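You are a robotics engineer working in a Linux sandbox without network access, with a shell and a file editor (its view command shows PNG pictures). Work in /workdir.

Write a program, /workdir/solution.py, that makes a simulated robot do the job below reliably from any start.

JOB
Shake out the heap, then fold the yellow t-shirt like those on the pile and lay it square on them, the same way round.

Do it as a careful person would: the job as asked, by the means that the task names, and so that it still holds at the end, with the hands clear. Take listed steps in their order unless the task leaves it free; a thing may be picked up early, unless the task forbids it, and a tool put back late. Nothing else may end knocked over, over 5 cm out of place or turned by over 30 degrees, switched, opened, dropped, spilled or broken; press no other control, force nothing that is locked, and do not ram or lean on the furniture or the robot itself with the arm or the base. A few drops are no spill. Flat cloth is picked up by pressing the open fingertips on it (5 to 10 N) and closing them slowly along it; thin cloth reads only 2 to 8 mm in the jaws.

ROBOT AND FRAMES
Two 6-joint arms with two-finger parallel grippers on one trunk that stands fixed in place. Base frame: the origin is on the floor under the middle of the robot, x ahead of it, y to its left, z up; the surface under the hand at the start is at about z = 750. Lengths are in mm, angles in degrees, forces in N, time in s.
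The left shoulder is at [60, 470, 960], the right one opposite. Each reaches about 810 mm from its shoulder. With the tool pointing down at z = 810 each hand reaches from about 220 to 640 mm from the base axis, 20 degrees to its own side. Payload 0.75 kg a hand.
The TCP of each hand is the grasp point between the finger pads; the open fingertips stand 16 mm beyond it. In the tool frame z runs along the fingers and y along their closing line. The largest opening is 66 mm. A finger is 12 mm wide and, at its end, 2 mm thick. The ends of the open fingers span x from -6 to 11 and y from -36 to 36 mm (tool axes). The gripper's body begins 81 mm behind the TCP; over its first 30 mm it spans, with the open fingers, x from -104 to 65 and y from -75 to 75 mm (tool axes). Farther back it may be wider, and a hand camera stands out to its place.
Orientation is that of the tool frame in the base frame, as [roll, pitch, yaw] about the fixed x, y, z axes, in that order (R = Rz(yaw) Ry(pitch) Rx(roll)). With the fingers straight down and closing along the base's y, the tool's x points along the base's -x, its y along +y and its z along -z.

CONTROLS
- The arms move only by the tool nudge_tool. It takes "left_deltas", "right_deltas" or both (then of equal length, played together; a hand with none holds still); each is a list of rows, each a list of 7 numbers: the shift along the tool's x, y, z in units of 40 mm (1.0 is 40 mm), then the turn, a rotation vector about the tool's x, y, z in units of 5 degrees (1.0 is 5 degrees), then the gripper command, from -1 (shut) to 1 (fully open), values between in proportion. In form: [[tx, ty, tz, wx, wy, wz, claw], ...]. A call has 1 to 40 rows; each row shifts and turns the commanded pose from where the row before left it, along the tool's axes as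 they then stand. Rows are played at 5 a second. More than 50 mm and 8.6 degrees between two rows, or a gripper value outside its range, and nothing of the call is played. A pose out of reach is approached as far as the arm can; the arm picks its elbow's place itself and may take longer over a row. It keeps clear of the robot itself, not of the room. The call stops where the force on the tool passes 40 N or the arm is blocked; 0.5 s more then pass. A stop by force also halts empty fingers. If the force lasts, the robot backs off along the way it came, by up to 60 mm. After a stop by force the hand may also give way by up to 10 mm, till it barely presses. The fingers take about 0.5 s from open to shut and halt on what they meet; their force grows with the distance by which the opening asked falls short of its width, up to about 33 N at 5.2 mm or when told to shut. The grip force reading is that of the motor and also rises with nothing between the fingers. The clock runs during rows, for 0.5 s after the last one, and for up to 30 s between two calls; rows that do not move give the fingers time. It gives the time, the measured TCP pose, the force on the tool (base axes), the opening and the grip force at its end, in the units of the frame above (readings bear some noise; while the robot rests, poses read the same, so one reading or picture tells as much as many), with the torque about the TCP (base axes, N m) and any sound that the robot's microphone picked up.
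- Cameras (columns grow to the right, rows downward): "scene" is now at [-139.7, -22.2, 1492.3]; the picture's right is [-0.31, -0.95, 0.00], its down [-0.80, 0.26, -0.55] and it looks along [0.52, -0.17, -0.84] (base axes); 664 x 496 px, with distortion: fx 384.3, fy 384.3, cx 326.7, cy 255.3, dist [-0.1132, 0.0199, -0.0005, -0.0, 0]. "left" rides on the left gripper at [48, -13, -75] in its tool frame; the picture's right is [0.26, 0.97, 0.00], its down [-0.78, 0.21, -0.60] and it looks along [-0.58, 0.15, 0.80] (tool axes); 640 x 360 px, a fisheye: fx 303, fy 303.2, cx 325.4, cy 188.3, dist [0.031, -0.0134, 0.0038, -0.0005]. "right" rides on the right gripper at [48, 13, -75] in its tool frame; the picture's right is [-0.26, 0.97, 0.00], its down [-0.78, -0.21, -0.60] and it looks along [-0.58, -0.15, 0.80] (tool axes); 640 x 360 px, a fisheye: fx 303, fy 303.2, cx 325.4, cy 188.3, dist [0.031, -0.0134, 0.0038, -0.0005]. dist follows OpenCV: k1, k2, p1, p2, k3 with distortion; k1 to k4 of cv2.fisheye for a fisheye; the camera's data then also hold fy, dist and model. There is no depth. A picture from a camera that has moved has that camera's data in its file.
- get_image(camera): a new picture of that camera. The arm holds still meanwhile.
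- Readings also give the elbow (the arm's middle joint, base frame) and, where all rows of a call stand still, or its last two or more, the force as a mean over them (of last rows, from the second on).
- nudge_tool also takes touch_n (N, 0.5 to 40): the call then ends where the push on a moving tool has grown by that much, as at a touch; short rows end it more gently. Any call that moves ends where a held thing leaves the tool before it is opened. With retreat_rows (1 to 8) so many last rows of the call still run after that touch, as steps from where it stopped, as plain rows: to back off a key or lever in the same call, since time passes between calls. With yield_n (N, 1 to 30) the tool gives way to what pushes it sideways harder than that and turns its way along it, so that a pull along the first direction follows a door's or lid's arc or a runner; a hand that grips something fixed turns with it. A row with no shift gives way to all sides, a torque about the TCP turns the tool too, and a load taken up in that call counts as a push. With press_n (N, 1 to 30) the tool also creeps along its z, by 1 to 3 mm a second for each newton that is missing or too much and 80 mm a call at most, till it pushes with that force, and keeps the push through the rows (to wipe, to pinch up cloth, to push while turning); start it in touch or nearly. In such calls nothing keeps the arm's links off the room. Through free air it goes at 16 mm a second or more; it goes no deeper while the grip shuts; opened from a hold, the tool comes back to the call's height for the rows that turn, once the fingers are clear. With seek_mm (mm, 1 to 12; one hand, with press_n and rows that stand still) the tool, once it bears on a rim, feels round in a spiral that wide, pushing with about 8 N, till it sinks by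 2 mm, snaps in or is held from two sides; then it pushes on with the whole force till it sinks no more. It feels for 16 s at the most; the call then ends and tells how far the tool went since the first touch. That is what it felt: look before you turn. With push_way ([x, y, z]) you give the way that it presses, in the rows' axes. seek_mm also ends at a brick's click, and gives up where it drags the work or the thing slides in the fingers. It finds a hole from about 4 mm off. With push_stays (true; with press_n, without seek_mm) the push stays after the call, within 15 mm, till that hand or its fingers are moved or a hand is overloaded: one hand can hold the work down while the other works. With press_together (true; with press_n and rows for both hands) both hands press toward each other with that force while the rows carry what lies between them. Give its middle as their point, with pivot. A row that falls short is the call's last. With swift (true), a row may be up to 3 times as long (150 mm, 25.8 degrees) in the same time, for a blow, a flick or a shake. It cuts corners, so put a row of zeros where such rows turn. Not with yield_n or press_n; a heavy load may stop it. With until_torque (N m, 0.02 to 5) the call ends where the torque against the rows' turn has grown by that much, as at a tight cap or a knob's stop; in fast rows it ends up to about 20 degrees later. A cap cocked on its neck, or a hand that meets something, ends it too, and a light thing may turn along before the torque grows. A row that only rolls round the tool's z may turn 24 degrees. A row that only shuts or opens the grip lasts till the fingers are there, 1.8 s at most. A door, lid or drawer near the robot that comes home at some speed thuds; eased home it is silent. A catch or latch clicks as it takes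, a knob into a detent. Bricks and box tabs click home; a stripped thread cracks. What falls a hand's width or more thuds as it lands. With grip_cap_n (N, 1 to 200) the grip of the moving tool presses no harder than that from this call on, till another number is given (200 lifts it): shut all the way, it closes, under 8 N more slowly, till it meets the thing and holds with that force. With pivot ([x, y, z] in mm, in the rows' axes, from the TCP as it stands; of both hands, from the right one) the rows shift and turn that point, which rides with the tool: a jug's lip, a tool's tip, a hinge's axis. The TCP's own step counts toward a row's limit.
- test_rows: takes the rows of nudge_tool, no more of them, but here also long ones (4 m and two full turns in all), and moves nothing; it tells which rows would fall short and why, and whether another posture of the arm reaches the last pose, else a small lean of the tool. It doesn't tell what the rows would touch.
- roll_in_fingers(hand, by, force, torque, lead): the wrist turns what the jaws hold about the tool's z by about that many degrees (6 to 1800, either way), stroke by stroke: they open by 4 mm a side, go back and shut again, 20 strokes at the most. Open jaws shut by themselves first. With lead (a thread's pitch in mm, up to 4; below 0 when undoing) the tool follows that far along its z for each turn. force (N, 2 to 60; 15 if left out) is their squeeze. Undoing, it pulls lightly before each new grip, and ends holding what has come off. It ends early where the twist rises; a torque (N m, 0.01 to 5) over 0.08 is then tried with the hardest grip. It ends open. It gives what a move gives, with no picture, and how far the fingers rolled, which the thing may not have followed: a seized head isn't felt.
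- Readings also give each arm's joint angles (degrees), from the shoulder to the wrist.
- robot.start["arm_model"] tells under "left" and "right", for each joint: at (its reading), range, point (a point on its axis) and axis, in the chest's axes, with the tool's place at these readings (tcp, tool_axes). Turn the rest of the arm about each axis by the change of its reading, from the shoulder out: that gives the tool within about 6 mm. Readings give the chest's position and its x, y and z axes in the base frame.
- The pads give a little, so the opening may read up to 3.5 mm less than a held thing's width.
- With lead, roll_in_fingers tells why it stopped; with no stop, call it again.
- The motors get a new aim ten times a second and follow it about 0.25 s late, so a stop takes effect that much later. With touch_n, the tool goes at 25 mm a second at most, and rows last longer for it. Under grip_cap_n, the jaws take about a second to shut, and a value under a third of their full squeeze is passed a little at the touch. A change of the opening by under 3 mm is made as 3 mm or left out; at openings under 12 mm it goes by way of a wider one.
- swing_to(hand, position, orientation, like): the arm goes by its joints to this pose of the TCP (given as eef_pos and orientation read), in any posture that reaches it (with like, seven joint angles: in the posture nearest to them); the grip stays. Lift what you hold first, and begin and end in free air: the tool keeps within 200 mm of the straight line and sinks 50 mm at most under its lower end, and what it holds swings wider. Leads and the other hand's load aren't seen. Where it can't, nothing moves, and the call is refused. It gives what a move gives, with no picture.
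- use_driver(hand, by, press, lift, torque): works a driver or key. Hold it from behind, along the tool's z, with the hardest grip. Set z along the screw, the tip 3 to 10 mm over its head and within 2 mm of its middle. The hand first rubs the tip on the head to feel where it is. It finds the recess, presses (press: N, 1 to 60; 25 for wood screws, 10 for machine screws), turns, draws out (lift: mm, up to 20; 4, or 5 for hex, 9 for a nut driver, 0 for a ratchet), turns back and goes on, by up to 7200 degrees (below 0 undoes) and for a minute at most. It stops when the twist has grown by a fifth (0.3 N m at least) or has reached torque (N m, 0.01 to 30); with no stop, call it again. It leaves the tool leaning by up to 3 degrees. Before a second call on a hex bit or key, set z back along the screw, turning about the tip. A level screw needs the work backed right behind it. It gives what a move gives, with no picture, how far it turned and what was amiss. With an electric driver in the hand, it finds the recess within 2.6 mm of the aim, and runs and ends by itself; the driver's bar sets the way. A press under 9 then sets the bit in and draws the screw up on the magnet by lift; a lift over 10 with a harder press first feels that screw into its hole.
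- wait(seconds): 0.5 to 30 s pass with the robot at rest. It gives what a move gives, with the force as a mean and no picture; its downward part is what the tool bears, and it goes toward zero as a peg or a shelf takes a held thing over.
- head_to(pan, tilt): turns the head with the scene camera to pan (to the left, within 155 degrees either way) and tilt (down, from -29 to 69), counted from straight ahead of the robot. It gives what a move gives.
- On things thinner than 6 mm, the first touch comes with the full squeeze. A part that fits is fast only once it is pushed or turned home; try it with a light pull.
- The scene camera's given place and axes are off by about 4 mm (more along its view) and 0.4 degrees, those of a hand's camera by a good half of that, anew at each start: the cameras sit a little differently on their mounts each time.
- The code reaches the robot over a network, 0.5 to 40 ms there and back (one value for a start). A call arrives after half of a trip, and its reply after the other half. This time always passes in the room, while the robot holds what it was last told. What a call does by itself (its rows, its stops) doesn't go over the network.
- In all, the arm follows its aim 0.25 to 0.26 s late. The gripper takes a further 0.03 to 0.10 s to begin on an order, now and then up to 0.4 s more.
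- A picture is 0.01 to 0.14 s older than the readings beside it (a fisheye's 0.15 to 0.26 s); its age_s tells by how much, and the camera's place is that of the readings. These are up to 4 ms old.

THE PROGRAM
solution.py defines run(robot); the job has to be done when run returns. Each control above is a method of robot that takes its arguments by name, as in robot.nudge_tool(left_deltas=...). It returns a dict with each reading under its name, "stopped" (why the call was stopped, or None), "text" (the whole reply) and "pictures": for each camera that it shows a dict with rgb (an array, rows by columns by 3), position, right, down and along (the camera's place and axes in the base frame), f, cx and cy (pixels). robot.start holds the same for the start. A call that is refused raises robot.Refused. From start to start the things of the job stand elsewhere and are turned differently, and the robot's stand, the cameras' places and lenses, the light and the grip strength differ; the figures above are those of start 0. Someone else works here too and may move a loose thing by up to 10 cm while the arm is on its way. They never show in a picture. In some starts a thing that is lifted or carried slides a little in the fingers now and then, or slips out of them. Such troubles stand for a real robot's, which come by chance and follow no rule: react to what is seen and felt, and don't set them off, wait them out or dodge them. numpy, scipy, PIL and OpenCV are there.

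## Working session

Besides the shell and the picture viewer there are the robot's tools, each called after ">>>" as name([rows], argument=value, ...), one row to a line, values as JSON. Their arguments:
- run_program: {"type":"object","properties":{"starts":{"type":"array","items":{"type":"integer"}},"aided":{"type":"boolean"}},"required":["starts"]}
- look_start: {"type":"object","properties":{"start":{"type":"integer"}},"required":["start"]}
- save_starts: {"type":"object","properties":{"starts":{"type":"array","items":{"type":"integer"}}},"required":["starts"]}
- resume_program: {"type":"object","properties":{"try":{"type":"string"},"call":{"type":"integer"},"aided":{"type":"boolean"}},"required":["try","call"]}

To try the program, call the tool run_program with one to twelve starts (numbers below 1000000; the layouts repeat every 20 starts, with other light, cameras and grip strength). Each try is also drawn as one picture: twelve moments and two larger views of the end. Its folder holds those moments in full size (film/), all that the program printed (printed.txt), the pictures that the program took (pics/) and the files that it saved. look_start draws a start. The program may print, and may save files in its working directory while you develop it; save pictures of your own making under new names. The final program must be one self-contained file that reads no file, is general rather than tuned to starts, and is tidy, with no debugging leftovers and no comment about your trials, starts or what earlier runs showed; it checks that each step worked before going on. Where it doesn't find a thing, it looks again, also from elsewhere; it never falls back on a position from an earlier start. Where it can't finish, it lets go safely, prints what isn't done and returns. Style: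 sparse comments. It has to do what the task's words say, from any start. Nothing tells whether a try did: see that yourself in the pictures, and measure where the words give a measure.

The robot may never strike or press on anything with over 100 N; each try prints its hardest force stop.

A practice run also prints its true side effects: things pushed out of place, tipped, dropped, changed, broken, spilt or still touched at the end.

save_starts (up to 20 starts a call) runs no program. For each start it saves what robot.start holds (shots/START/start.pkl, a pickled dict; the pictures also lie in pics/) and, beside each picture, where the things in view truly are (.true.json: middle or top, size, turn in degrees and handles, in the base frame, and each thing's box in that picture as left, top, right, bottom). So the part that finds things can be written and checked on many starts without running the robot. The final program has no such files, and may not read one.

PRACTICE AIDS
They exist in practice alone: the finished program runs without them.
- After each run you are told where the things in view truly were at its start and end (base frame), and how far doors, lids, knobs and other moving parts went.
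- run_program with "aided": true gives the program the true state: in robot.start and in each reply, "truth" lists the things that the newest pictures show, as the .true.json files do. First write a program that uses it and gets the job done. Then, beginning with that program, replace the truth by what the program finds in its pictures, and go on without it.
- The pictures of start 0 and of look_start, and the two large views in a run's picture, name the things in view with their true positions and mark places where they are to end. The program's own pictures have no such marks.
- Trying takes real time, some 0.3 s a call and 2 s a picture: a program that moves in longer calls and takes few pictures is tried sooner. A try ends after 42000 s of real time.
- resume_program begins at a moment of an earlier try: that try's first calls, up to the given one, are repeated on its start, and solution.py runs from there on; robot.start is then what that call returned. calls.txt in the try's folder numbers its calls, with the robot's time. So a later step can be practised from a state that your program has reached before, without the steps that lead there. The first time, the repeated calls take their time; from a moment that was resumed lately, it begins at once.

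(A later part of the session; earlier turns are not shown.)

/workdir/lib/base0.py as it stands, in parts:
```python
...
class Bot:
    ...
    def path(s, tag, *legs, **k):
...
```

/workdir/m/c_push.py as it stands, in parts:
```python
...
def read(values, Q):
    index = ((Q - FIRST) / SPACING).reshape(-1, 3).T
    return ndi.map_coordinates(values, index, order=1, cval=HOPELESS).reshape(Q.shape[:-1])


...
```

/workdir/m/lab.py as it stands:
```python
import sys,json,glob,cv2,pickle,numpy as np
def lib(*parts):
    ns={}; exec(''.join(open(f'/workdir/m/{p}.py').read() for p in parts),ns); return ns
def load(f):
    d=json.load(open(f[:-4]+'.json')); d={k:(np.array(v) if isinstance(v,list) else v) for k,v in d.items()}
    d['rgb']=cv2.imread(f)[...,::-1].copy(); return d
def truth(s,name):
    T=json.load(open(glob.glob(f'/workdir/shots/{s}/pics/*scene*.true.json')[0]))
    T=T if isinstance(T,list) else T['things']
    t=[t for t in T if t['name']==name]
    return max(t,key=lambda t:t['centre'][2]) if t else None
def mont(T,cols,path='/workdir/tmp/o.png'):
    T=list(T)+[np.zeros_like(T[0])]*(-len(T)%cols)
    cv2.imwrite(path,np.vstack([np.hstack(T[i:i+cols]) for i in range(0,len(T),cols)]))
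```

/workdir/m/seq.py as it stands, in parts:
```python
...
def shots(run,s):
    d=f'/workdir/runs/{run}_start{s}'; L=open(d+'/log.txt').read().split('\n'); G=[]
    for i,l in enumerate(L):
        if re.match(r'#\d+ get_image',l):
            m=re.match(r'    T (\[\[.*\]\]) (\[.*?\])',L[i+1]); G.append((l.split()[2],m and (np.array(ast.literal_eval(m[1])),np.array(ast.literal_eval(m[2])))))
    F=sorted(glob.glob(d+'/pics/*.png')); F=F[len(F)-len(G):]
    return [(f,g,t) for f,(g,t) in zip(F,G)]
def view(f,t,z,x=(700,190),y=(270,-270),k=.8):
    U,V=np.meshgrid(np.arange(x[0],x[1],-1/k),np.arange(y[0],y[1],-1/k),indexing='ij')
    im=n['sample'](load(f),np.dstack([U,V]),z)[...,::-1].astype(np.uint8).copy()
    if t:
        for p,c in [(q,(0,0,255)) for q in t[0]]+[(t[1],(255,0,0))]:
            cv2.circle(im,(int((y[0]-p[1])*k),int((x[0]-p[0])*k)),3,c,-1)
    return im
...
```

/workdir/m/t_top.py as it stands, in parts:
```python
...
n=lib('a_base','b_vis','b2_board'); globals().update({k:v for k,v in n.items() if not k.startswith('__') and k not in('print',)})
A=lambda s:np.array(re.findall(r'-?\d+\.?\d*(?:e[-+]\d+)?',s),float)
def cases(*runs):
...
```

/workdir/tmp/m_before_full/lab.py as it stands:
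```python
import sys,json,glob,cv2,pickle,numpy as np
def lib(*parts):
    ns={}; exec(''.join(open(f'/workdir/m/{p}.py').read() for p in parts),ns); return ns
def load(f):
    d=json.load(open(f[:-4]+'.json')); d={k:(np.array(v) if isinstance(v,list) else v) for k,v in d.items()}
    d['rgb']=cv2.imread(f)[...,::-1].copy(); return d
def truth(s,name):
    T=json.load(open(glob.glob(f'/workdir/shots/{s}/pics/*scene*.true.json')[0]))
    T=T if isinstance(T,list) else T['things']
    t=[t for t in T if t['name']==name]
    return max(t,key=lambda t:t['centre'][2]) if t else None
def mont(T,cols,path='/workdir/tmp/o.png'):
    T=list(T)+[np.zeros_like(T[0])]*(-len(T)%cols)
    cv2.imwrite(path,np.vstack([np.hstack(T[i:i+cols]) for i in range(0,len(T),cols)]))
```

View /workdir/tmp/o.png

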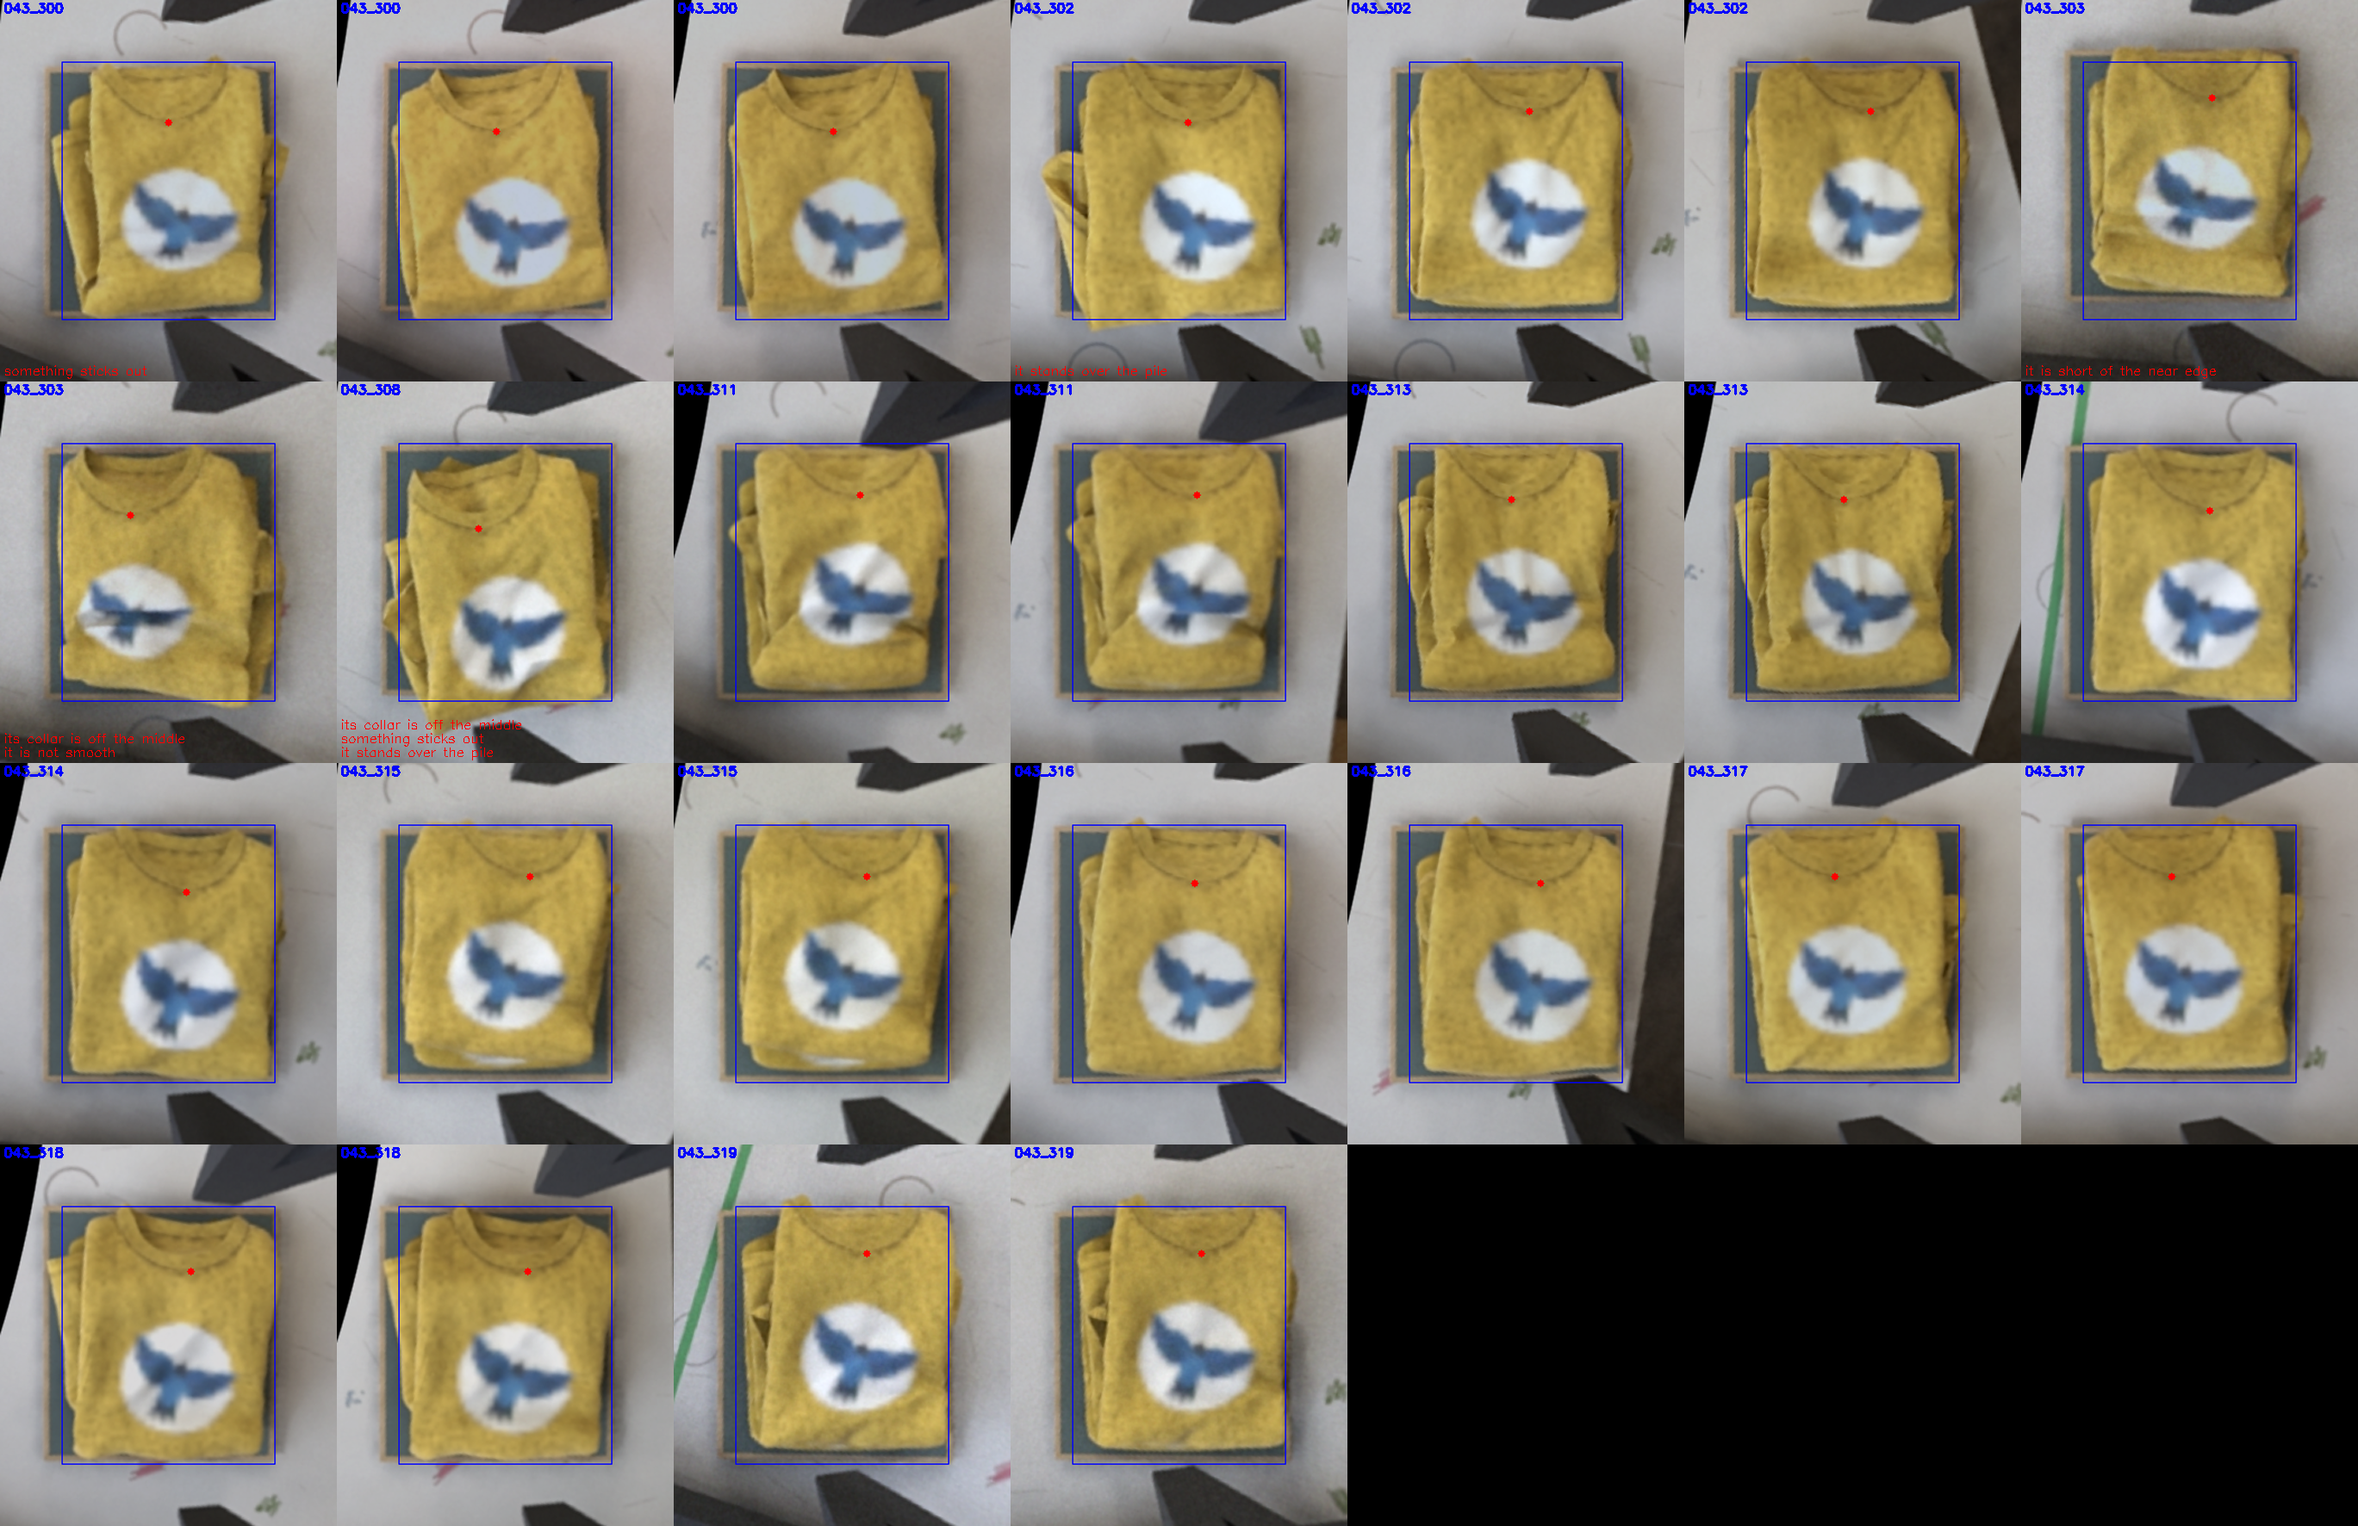

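```bash
cd /workdir && cat m/tail.py m/seq.py; grep -h -E "^(strip|packet|at hang)" runs/043_start3{00,02,03,11,13,14,15,16,17,18,19}/log.txt | cut -c1-170; python3 m/tail.py 043 302,318,319,300 fold_half:0:t packet_is:0:t ^turn_onto:1:h ^turn_onto:2:p ^turn_onto:3:p ^turn_onto:4:p
```

```text
"""python3 m/tail.py RUN starts tag:k ... : crops of raw scene pictures round the shirt (zoomed)"""
import sys,re; sys.path.insert(0,'/workdir/m')
from seq import *
T=[]; specs=[a.split(':') for a in sys.argv[3:]]
for s in sys.argv[2].split(','):
    S=shots(sys.argv[1],s); L=open(f'/workdir/runs/{sys.argv[1]}_start{s}/log.txt').read()
    A=lambda s:np.array(re.findall(r'-?\d+\.?\d*',s),float)
    b=A(re.findall(r'^at hang .*?\] (\[.*\])',L,re.M)[-1]) if re.findall(r'^at hang .*?\] (\[.*\])',L,re.M) else np.array([355,-255,0])
    for tag,k,where in specs:
        m=[q for q in S if re.search(tag,q[1]) and q[1].endswith('.s')]; o=np.zeros((330,330,3),np.uint8)
        if -len(m)<=int(k)<len(m):
            pic=load(m[int(k)][0]); c={'t':[430,5,760],'p':[b[0],b[1],815],'h':[b[0]+80,b[1]+20,900]}[where]; u,v=n['project'](pic,np.array(c,float)); r={'t':70,'p':62,'h':82}[where]
            o=cv2.resize(cv2.getRectSubPix(np.ascontiguousarray(pic['rgb'][...,::-1]),(2*r,2*r),(float(u),float(v))),(330,330),interpolation=cv2.INTER_CUBIC)
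        cv2.putText(o,s,(4,14),0,.5,(255,0,0),2); T.append(o)
mont(T,len(specs) if len(specs)>3 else 2*len(specs))
"""python3 m/seq.py RUN starts tags : top views of scene pictures with true marks"""
import sys,re,ast; sys.path.insert(0,'/workdir/m')
from lab import *
n=lib('a_base','b_vis')
def shots(run,s):
    d=f'/workdir/runs/{run}_start{s}'; L=open(d+'/log.txt').read().split('\n'); G=[]
    for i,l in enumerate(L):
        if re.match(r'#\d+ get_image',l):
            m=re.match(r'    T (\[\[.*\]\]) (\[.*?\])',L[i+1]); G.append((l.split()[2],m and (np.array(ast.literal_eval(m[1])),np.array(ast.literal_eval(m[2])))))
    F=sorted(glob.glob(d+'/pics/*.png')); F=F[len(F)-len(G):]
    return [(f,g,t) for f,(g,t) in zip(F,G)]
def view(f,t,z,x=(700,190),y=(270,-270),k=.8):
    U,V=np.meshgrid(np.arange(x[0],x[1],-1/k),np.arange(y[0],y[1],-1/k),indexing='ij')
    im=n['sample'](load(f),np.dstack([U,V]),z)[...,::-1].astype(np.uint8).copy()
    if t:
        for p,c in [(q,(0,0,255)) for q in t[0]]+[(t[1],(255,0,0))]:
            cv2.circle(im,(int((y[0]-p[1])*k),int((x[0]-p[0])*k)),3,c,-1)
    return im
if __name__=='__main__':
    run=sys.argv[1]; T=[]; specs=[a.split(':') for a in sys.argv[3:]]
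    for s in sys.argv[2].split(','):
        S=shots(run,s)
        for tag,k,z,*w in specs:
            m=[q for q in S if re.search(tag,q[1]) and q[1].endswith('.s')]
            w=int(w[0]) if w else 270
            im=view(m[int(k)][0],m[int(k)][2],int(z),y=(w,-w)) if -len(m)<=int(k)<len(m) else np.zeros((408,int(w*1.6),3),np.uint8)
            cv2.putText(im,s,(4,14),0,.5,(255,0,0),2); T.append(im)
    per=len(specs); rows=[np.hstack(T[i:i+per]) for i in range(0,len(T),per)]
    mont(rows,max(1,2100//rows[0].shape[1]))
strip [653.7  19.3] 1.0 [75, 75, 77, 75, 75, 76, 77, 74, 74, 77]
packet [305.7  11.1] 3.4 held [208.4  56.8 211.9 -53.7] error [-6.2 -0.1 -4.2  3.6]
at hang [ 386. -286.   22.] [ 386. -286.   22.]
strip [667.6  13.3] 0.8 [72, 70, 78, 78, 84, 80, 83, 85, 86, 86]
packet [278.7  -2. ] 3.8 held [205.8  68.9 203.1 -71. ] error [-6.9 -0.  -1.4  3.5]
at hang [ 382. -271.   22.] [ 382. -271.   22.]
strip [649.6   6.2] 0.0 [84, 79, 86, 86, 86, 88, 84, 84, 94, 86]
packet [290.5   3. ] 0.2 held [211.1  66.6 212.  -62.9] error [-0.8  0.3 -2.6  8.7]
at hang [ 386.  -245.     4.5] [ 386.  -245.     4.5]
strip [648.8  24.3] 0.7 [82, 79, 85, 85, 86, 88, 84, 87, 92, 84]
packet [291.1  11.9] 2.1 held [209.7  68.8 210.1 -66.8] error [-0.2  0.5 -2.   8.4]
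at hang [ 385.  -245.     7.5] [ 385.  -245.     7.5]
strip [657.6   8.4] -2.1 [77, 76, 78, 79, 79, 78, 82, 78, 76, 80]
packet [302.3  18.6] 0.5 held [204.5  54.7 212.4 -62. ] error [-0.1  1.  -3.3  5.9]
at hang [ 370. -248.    4.] [ 370. -248.    4.]
strip [662.3   6.2] 3.1 [74, 77, 83, 82, 86, 83, 83, 84, 79, 75]
packet [293.1  -3.6] 0.5 held [202.7  63.2 220.8 -67.7] error [-3.2 -0.9 -3.5  2.4]
at hang [ 368.  -260.     9.5] [ 368.  -260.     9.5]
strip [649.4 -10.2] -5.0 [70, 67, 75, 75, 77, 79, 91, 93, 83, 83]
packet [311.5  19.8] -3.9 held [210.4  52.2 210.4 -50. ] error [-0.8  0.4  5.3  2.7]
at hang [ 388. -272.   28.] [ 388. -272.   28.]
strip [647.8  -2.2] 1.8 [76, 77, 82, 82, 83, 82, 82, 82, 80, 82]
packet [304.7 -20.4] 0.9 held [212.5  61.1 204.9 -57.9] error [-2.5 -0.6 -1.9  9.9]
at hang [ 448.  -283.    30.5] [ 448. -283.   31.]
strip [665.6  18.5] -0.1 [77, 77, 83, 83, 85, 87, 87, 87, 91, 89]
packet [282.2  15. ] -0.3 held [213.7  64.4 215.7 -67.2] error [ 1.  -5.5 -6.6  2.5]
at hang [ 366.  -255.     7.5] [ 366.  -255.     7.5]
strip [6.469e+02 2.000e-01] -1.9 [81, 79, 84, 82, 85, 85, 85, 85, 87, 87]
packet [296.2  10.1] -2.3 held [207.5  65.3 203.3 -60.7] error [2.  0.3 1.8 0.8]
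at hang [ 473.  -271.    30.5] [ 473.  -271.    30.5]
strip [658.6  24.4] 3.0 [81, 75, 84, 84, 85, 89, 104, 91, 92, 95]
packet [292.5  13.4] 2.8 held [207.   62.9 205.1 -62.9] error [-0.3 -2.   5.2  0.6]
at hang [ 448. -272.   32.] [ 448. -272.   32.]
strip [ 6.577e+02 -5.000e-01] 1.5 [78, 77, 86, 85, 84, 86, 95, 85, 89, 91]
packet [311.7  -8. ] 4.1 held [205.6  57.7 213.6 -62.2] error [-5.7 -0.9 -0.1  1.5]
at hang [ 403. -257.   13.] [ 403. -257.   13.]
strip [642.4  20.6] 2.5 [81, 82, 87, 86, 85, 87, 99, 88, 82, 88]
packet [292.8  10.9] 0.3 held [213.5  65.7 208.1 -61.3] error [8.5 1.4 9.4 4.3]
at hang [ 467. -244.   20.] [ 467. -244.   20.]
strip [643.3  20. ] 1.8 [77, 78, 82, 82, 83, 83, 87, 82, 84, 82]
packet [291.6   7.5] 3.2 held [207.   59.2 208.3 -57.2] error [ 5.7 -1.8 -6.   0.6]
at hang [ 380.  -268.    17.5] [ 380.  -268.    17.5]
```

View /workdir/tmp/o.png

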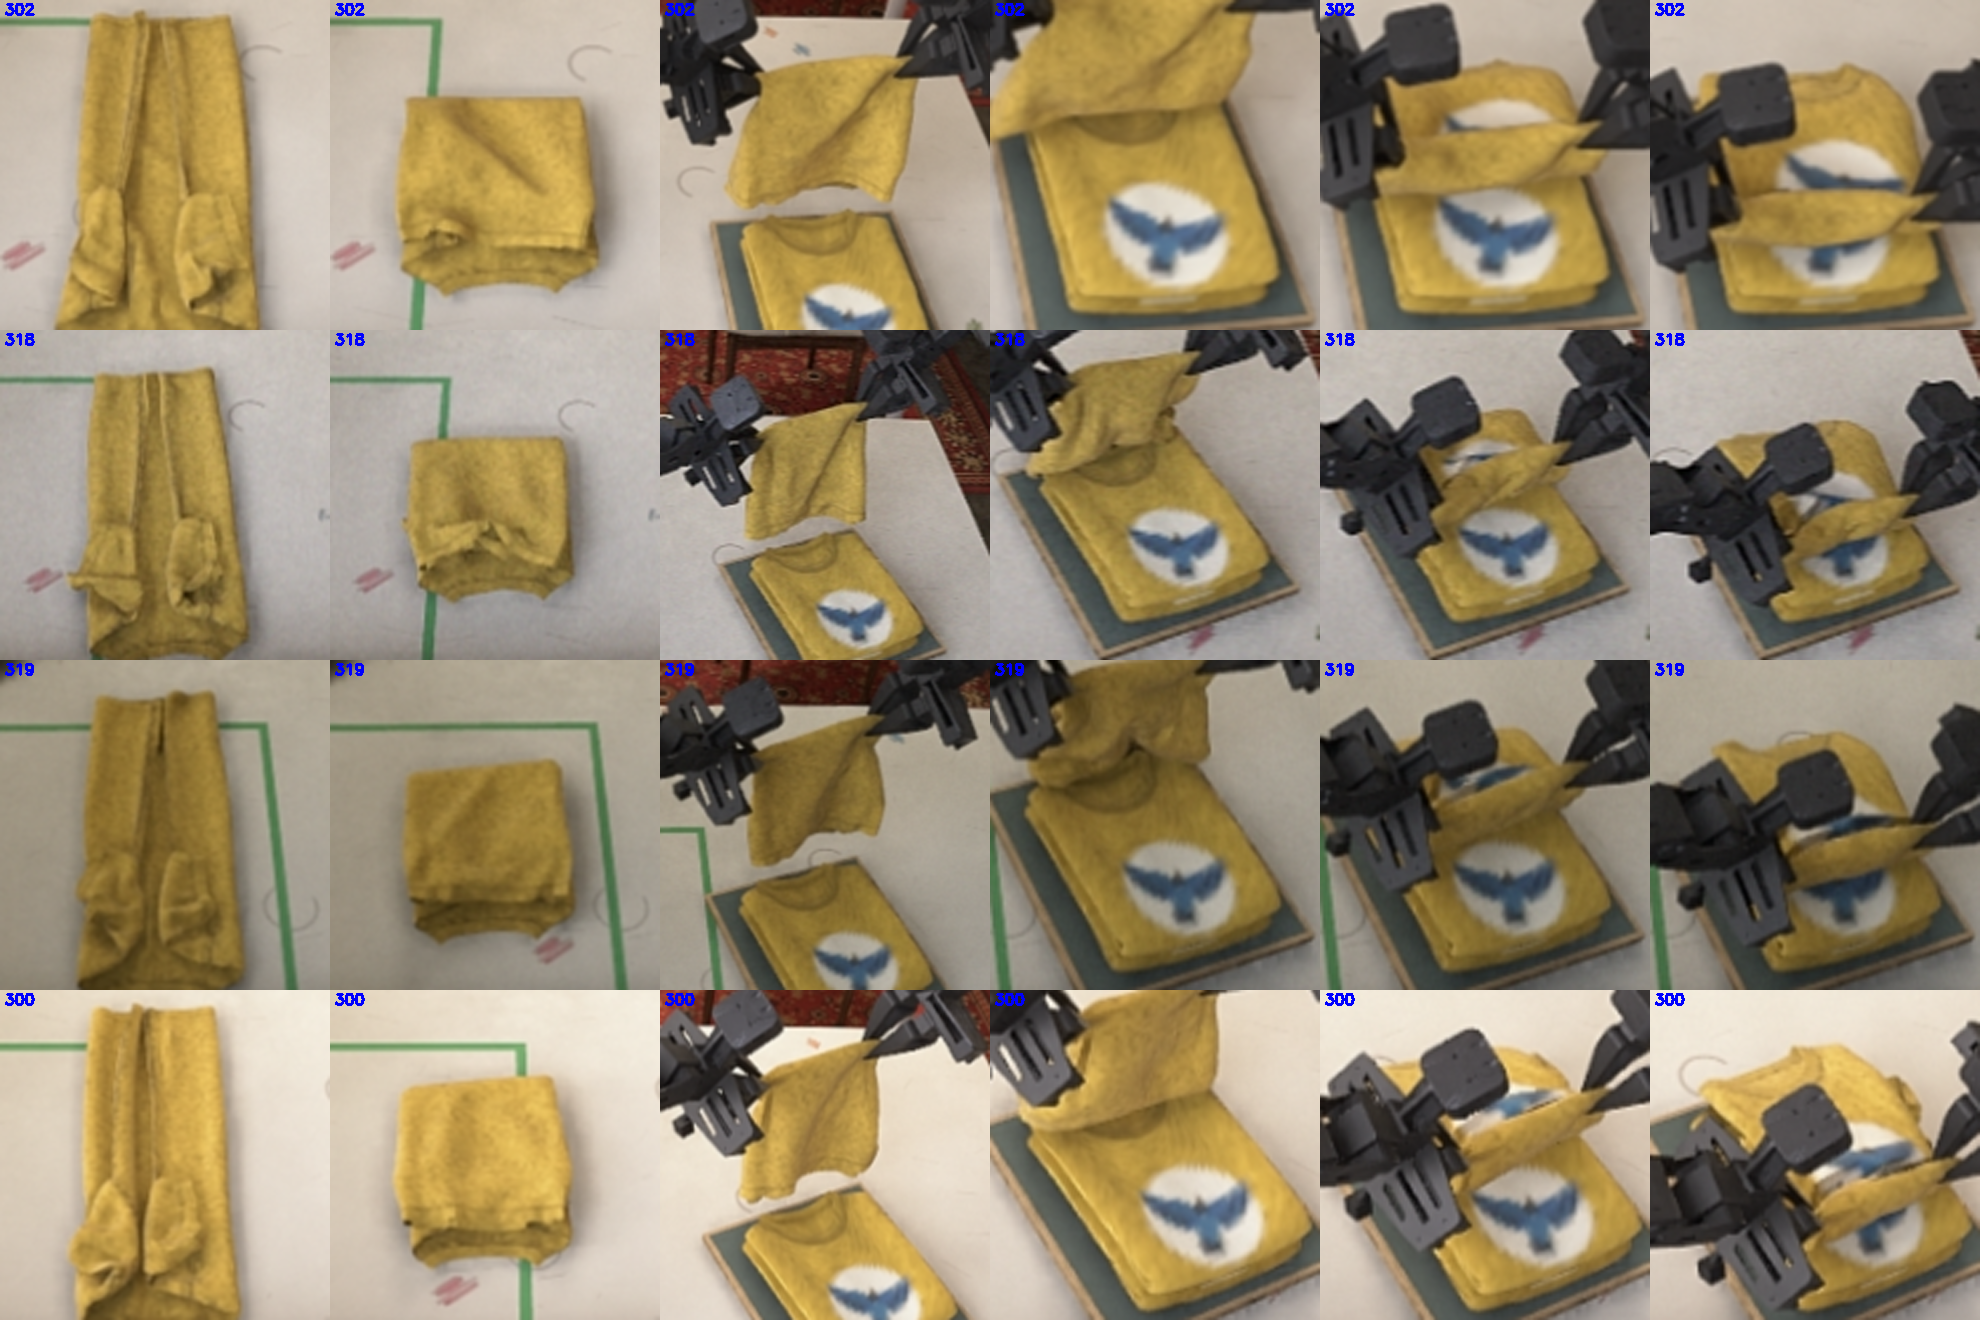

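```bash
cd /workdir && cat > m/spr.py <<'E'
"""python3 m/spr.py RUN starts : the scene before each choice of spread"""
import sys,re; sys.path.insert(0,'/workdir/m')
from seq import *
def states(run,s):
    L=open(f'/workdir/runs/{run}_start{s}/log.txt').read().split('\n'); S=iter(shots(run,s)); out=[]; A=lambda s:np.array(re.findall(r'-?\d+\.?\d*(?:e[-+]\d+)?',s),float)
    for l in L:
        if re.match(r'#\d+ get_image',l):
            q=next(S)
            if q[1].endswith('.s'): last=q; call=l.split()[0]
        if l.startswith('board ['): b=A(l.split('true')[0])
        if l.startswith('hem '): out.append(dict(f=last[0],t=last[2],hem=l.split()[1],what='flat',tips=[],b=b,call=call))
        if l.startswith('choice'): out[-1]['what']=l.split()[1]
        if l.startswith('   tip') and out: out[-1]['tips'].append((l.split()[1],A(l)[:2]))
        if l.startswith('Trying') and out: out[-1]['what']+='!'
    return out
if __name__=='__main__':
    T=[]; k=.42; lo=int(sys.argv[3]) if len(sys.argv)>3 else 0
    for s in sys.argv[2].split(','):
        for st in states(sys.argv[1],s)[lo:]:
            im=view(st['f'],st['t'],756,(780,190),(400,-300),k)
            for h,p in st['tips'][:2]: cv2.circle(im,(int((400-p[1])*k),int((780-p[0])*k)),5,(0,0,255) if h=='right' else (255,0,0),2)
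            cv2.putText(im,f"{s} {st['call']} {st['what']} {st['hem']}",(4,14),0,.5,(255,0,0),2); T.append(im)
    mont(T,7)
E
python3 m/spr.py 043 300,302,303 3
```

```text
(no output)
```

View /workdir/tmp/o.png

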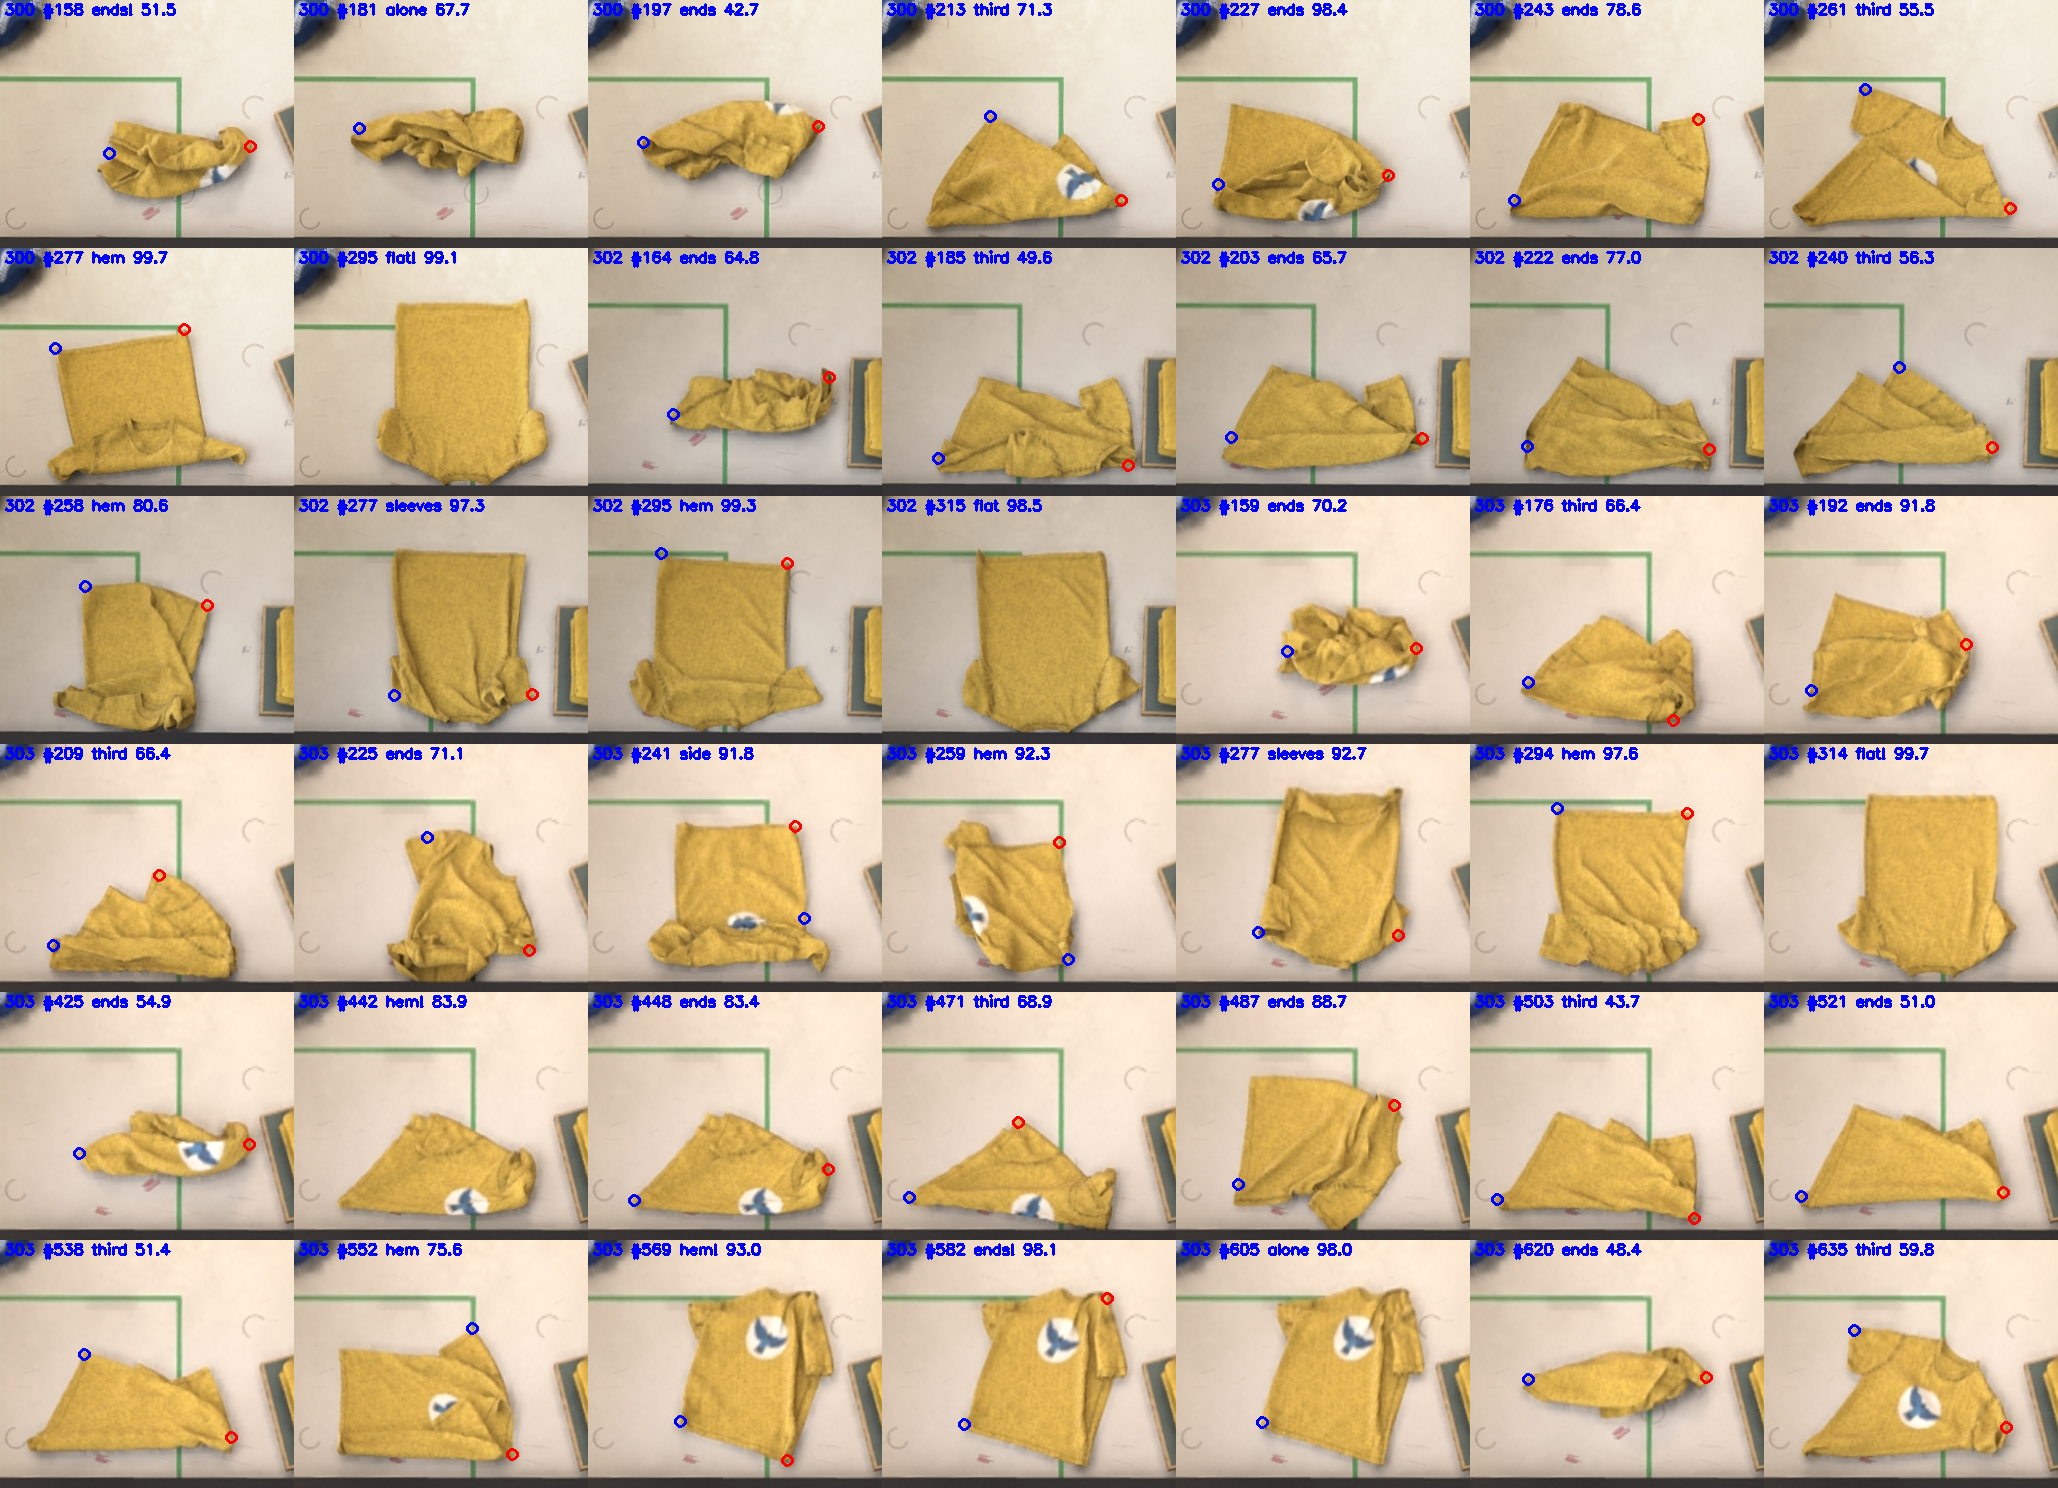

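```bash
cd /workdir && python3 m/spr.py 043 308 0; sed -n 1,110p runs/043_start308/log.txt | cut -c1-150
```

```text
#1 head_to fold_and_lay dt 2 14:31 clock 1.1 stop None
#2 nudge_tool park<fold_and_lay dt 2 14:31 clock 2.5 stop None
    l [289, 498, 1036] lag [-1, -2, 6] F [4, 0, 3] w 46.1 q [1, 89, -18]
    r [286, -500, 1036] lag [-4, 0, 6] F [6, 1, 3] w 46.1 q [1, 89, -18]
#3 get_image survey<slide_board<spread.s dt 2 14:31 clock None stop None
board [ 466.  -332.    -3.5] true None
goal aside [ 466.  -332.    -3.5] plan [ 433. -210.  266.] [ 419. -275.  273.] off 128.4
#4 nudge_tool stroke<slide_board<spread dt 15 14:31 clock 8.8 stop None
    r [439, -184, 758] lag [4, 2, 5] F [0, -2, 3] w 64.0 q [-10, 68, -41]
#5 nudge_tool stroke<slide_board<spread dt 25 14:32 clock 10.5 stop None
    r [417, -257, 753] lag [-2, 14, 0] F [7, 9, -2] w 64.0 q [-14, 54, -49]
#6 nudge_tool stroke<slide_board<spread dt 13 14:32 clock 11.2 stop None
    r [418, -270, 753] lag [-2, 15, 0] F [4, 10, 0] w 64.0 q [-14, 53, -50]
#7 nudge_tool stroke<slide_board<spread dt 29 14:32 clock 12.8 stop None
    r [418, -255, 921] lag [0, -3, -10] F [0, -1, -4] w 64.0 q [-12, 82, -54]
#8 nudge_tool park<stroke<slide_board dt 4 14:33 clock 14.1 stop None
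    l [288, 498, 1035] lag [-2, -2, 5] F [2, -1, 1] w 46.1 q [1, 89, -18]
    r [290, -502, 1025] lag [0, -2, -5] F [6, 0, 4] w 46.1 q [1, 87, -19]
#9 get_image survey<slide_board<spread.s dt 2 14:33 clock None stop None
board [ 464. -395.    1.] true None
hem 0 0 area 28.9
choice ends ['ends', 'alone']
#10 nudge_tool hover<take_tips<hang dt 8 14:33 clock 17.6 stop None
    l [413, 8, 807] lag [2, -2, 6] F [2, -3, 3] w 49.0 q [0, 51, 0]
    r [395, -255, 808] lag [4, 1, 7] F [1, 1, 3] w 49.0 q [1, 28, -1]
#11 get_image take_tips<hang<spread.l dt 3 14:33 clock None stop None
   tip left [415.7  13.9] [412.2  18.7]
#12 get_image take_tips<hang<spread.r dt 2 14:33 clock None stop None
   tip right [ 396.  -261.9] [ 395.  -272.6]
#13 nudge_tool pinch<take<take_tips dt 18 14:33 clock 18.8 stop None
    l [413, 5, 758] lag [2, -4, 6] F [2, -1, 3] w 35.8 q [5, 45, -3]
    r [397, -258, 764] lag [3, 4, 13] F [-8, -4, 24] w 35.8 q [12, 20, -14]
#14 nudge_tool press<pinch<take dt 14 14:33 clock 19.5 stop None
    l [413, 6, 753] lag [2, -5, 7] F [1, -2, 3] w 35.8 q [5, 44, -4]
#15 nudge_tool press<pinch<take dt 16 14:34 clock 20.2 stop None
    l [413, 5, 752] lag [4, -7, 11] F [4, -6, 8] w 35.8 q [5, 43, -4]
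#16 nudge_tool pinch<take<take_tips dt 24 14:34 clock 21.1 stop None
    l [410, 2, 752] lag [1, -10, 14] F [2, -3, 9] w 13.8 q [5, 43, -4]
    r [402, -263, 763] lag [8, -1, 15] F [-11, -10, 29] w 16.6 q [13, 20, -15]
#17 nudge_tool pinch<take<take_tips dt 28 14:34 clock 22.1 stop None
    l [411, 1, 752] lag [1, -11, 17] F [-1, -1, 10] w 4.5 q [5, 42, -4]
    r [406, -266, 762] lag [12, -4, 16] F [-8, -11, 28] w 0.0 q [13, 19, -15]
#18 nudge_tool pinch<take<take_tips dt 21 14:35 clock 22.8 stop None
    l [411, 1, 752] lag [1, -11, 15] F [-2, -1, 10] w 4.5 q [5, 42, -4]
    r [406, -266, 762] lag [12, -4, 14] F [-8, -11, 25] w 0.0 q [13, 19, -15]
   RETRY ['right']
#19 nudge_tool take<take_tips<hang dt 27 14:35 clock 23.7 stop None
    r [393, -259, 786] lag [-2, 3, -6] F [3, 1, -4] w 36.2 q [10, 25, -11]
#20 nudge_tool pinch<take<take_tips dt 42 14:36 clock 25.3 stop None
    r [393, -251, 765] lag [-1, 3, 12] F [-12, -8, 30] w 35.8 q [24, 22, -24]
#21 nudge_tool pinch<take<take_tips dt 27 14:36 clock 26.2 stop None
    r [398, -255, 763] lag [4, -1, 14] F [-14, -13, 30] w 15.7 q [24, 21, -25]
#22 nudge_tool pinch<take<take_tips dt 24 14:37 clock 27.2 stop None
    r [403, -257, 762] lag [9, -4, 16] F [-11, -12, 32] w 0.0 q [25, 21, -26]
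#23 nudge_tool pinch<take<take_tips dt 14 14:37 clock 27.9 stop None
    r [403, -257, 762] lag [9, -4, 14] F [-11, -13, 27] w 0.0 q [25, 21, -26]
   RETRY ['right']
#24 nudge_tool take<take_tips<hang dt 26 14:37 clock 28.8 stop None
    r [390, -252, 787] lag [-4, 2, -5] F [1, 1, -4] w 36.5 q [19, 27, -19]
#25 nudge_tool pinch<take<take_tips dt 32 14:38 clock 29.9 stop None
    r [392, -242, 766] lag [-2, 4, 12] F [-13, -9, 26] w 35.8 q [32, 24, -32]
#26 nudge_tool pinch<take<take_tips dt 25 14:38 clock 30.8 stop None
    r [397, -246, 763] lag [3, 0, 13] F [-12, -11, 28] w 16.3 q [33, 24, -34]
#27 nudge_tool pinch<take<take_tips dt 24 14:39 clock 31.7 stop None
    r [396, -243, 754] lag [2, 3, 8] F [-4, -3, 11] w 0.0 q [35, 23, -35]
#28 nudge_tool pinch<take<take_tips dt 19 14:39 clock 32.5 stop None
    r [396, -243, 753] lag [2, 3, 5] F [-1, -1, 5] w 0.0 q [35, 23, -35]
   RETRY ['right']
#29 nudge_tool take<take_tips<hang dt 24 14:40 clock 33.4 stop None
    r [390, -244, 785] lag [-4, 2, -7] F [0, 0, -5] w 35.8 q [27, 29, -27]
Trying again: the fingers caught no cloth
Traceback (most recent call last):
  File "solution.py", line 1064, in spread
    options[last][0](*options[last][1:])
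    ~~~~~~~~~~~~~~~~^^^^^^^^^^^^^^^^^^^^
  File "solution.py", line 1015, in hang
    self.take_tips(tips, 36, TABLE + 8)
    ~~~~~~~~~~~~~~^^^^^^^^^^^^^^^^^^^^^
  File "solution.py", line 956, in take_tips
    self.take(targets, inward, opening, dip=3)
    ~~~~~~~~~^^^^^^^^^^^^^^^^^^^^^^^^^^^^^^^^^
  File "solution.py", line 943, in take
    raise Trouble('the fingers caught no cloth')
<run_path>.Trouble: the fingers caught no cloth

#30 nudge_tool withdraw<set_down<spread dt 18 14:40 clock 34.3 stop None
    l [414, 5, 752] lag [5, -7, 11] F [2, -4, 6] w 32.3 q [5, 42, -4]
    r [388, -245, 789] lag [-6, 1, -7] F [0, 0, -6] w 32.6 q [26, 30, -26]
#31 nudge_tool withdraw<set_down<spread dt 20 14:40 clock 35.4 stop None
    l [392, 34, 864] lag [-1, -3, -5] F [8, -7, -1] w 32.3 q [4, 55, -3]
#32 nudge_tool withdraw<set_down<spread dt 3 14:40 clock 36.5 stop None
    r [366, -268, 917] lag [-6, 1, -7] F [0, 0, -4] w 32.6 q [17, 51, -16]
#33 nudge_tool withdraw<set_down<spread dt 3 14:40 clock 37.6 stop None
    l [371, 62, 985] lag [-5, 0, -13] F [-1, 0, -4] w 32.3 q [4, 72, -2]
#34 nudge_tool park<withdraw<set_down dt 3 14:40 clock 38.9 stop None
    l [287, 494, 1028] lag [-3, -6, -2] F [5, 2, 4] w 46.1 q [1, 88, -17]
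    r [290, -494, 1026] lag [0, 6, -4] F [0, 0, -4] w 45.8 q [1, 88, -17]
#35 get_image survey<slide_board<spread.s dt 1 14:40 clock None stop None
board [ 462.  -383.    -2.5] true None
hem 0 0 area 28.3
choice alone ['ends', 'alone']
#36 nudge_tool hover<take_tips<draw_in dt 5 14:40 clock 41.7 stop None
    r [372, -216, 807] lag [8, 2, 6] F [2, 1, 3] w 49.0 q [1, 28, -1]
#37 get_image take_tips<draw_in<spread.r dt 2 14:40 clock None stop None
   tip right [ 366.  -231.7] [ 364.5 -244. ]
#38 nudge_tool pinch<take<take_tips dt 7 14:41 clock 42.9 stop None
    r [369, -220, 758] lag [2, 6, 6] F [0, 1, 4] w 40.0 q [13, 20, -15]
#39 nudge_tool press<pinch<take dt 13 14:41 clock 43.6 stop None
    r [369, -220, 755] lag [3, 6, 6] F [0, 2, 4] w 40.0 q [14, 19, -15]
#40 nudge_tool press<pinch<take dt 14 14:41 clock 44.3 stop None
```

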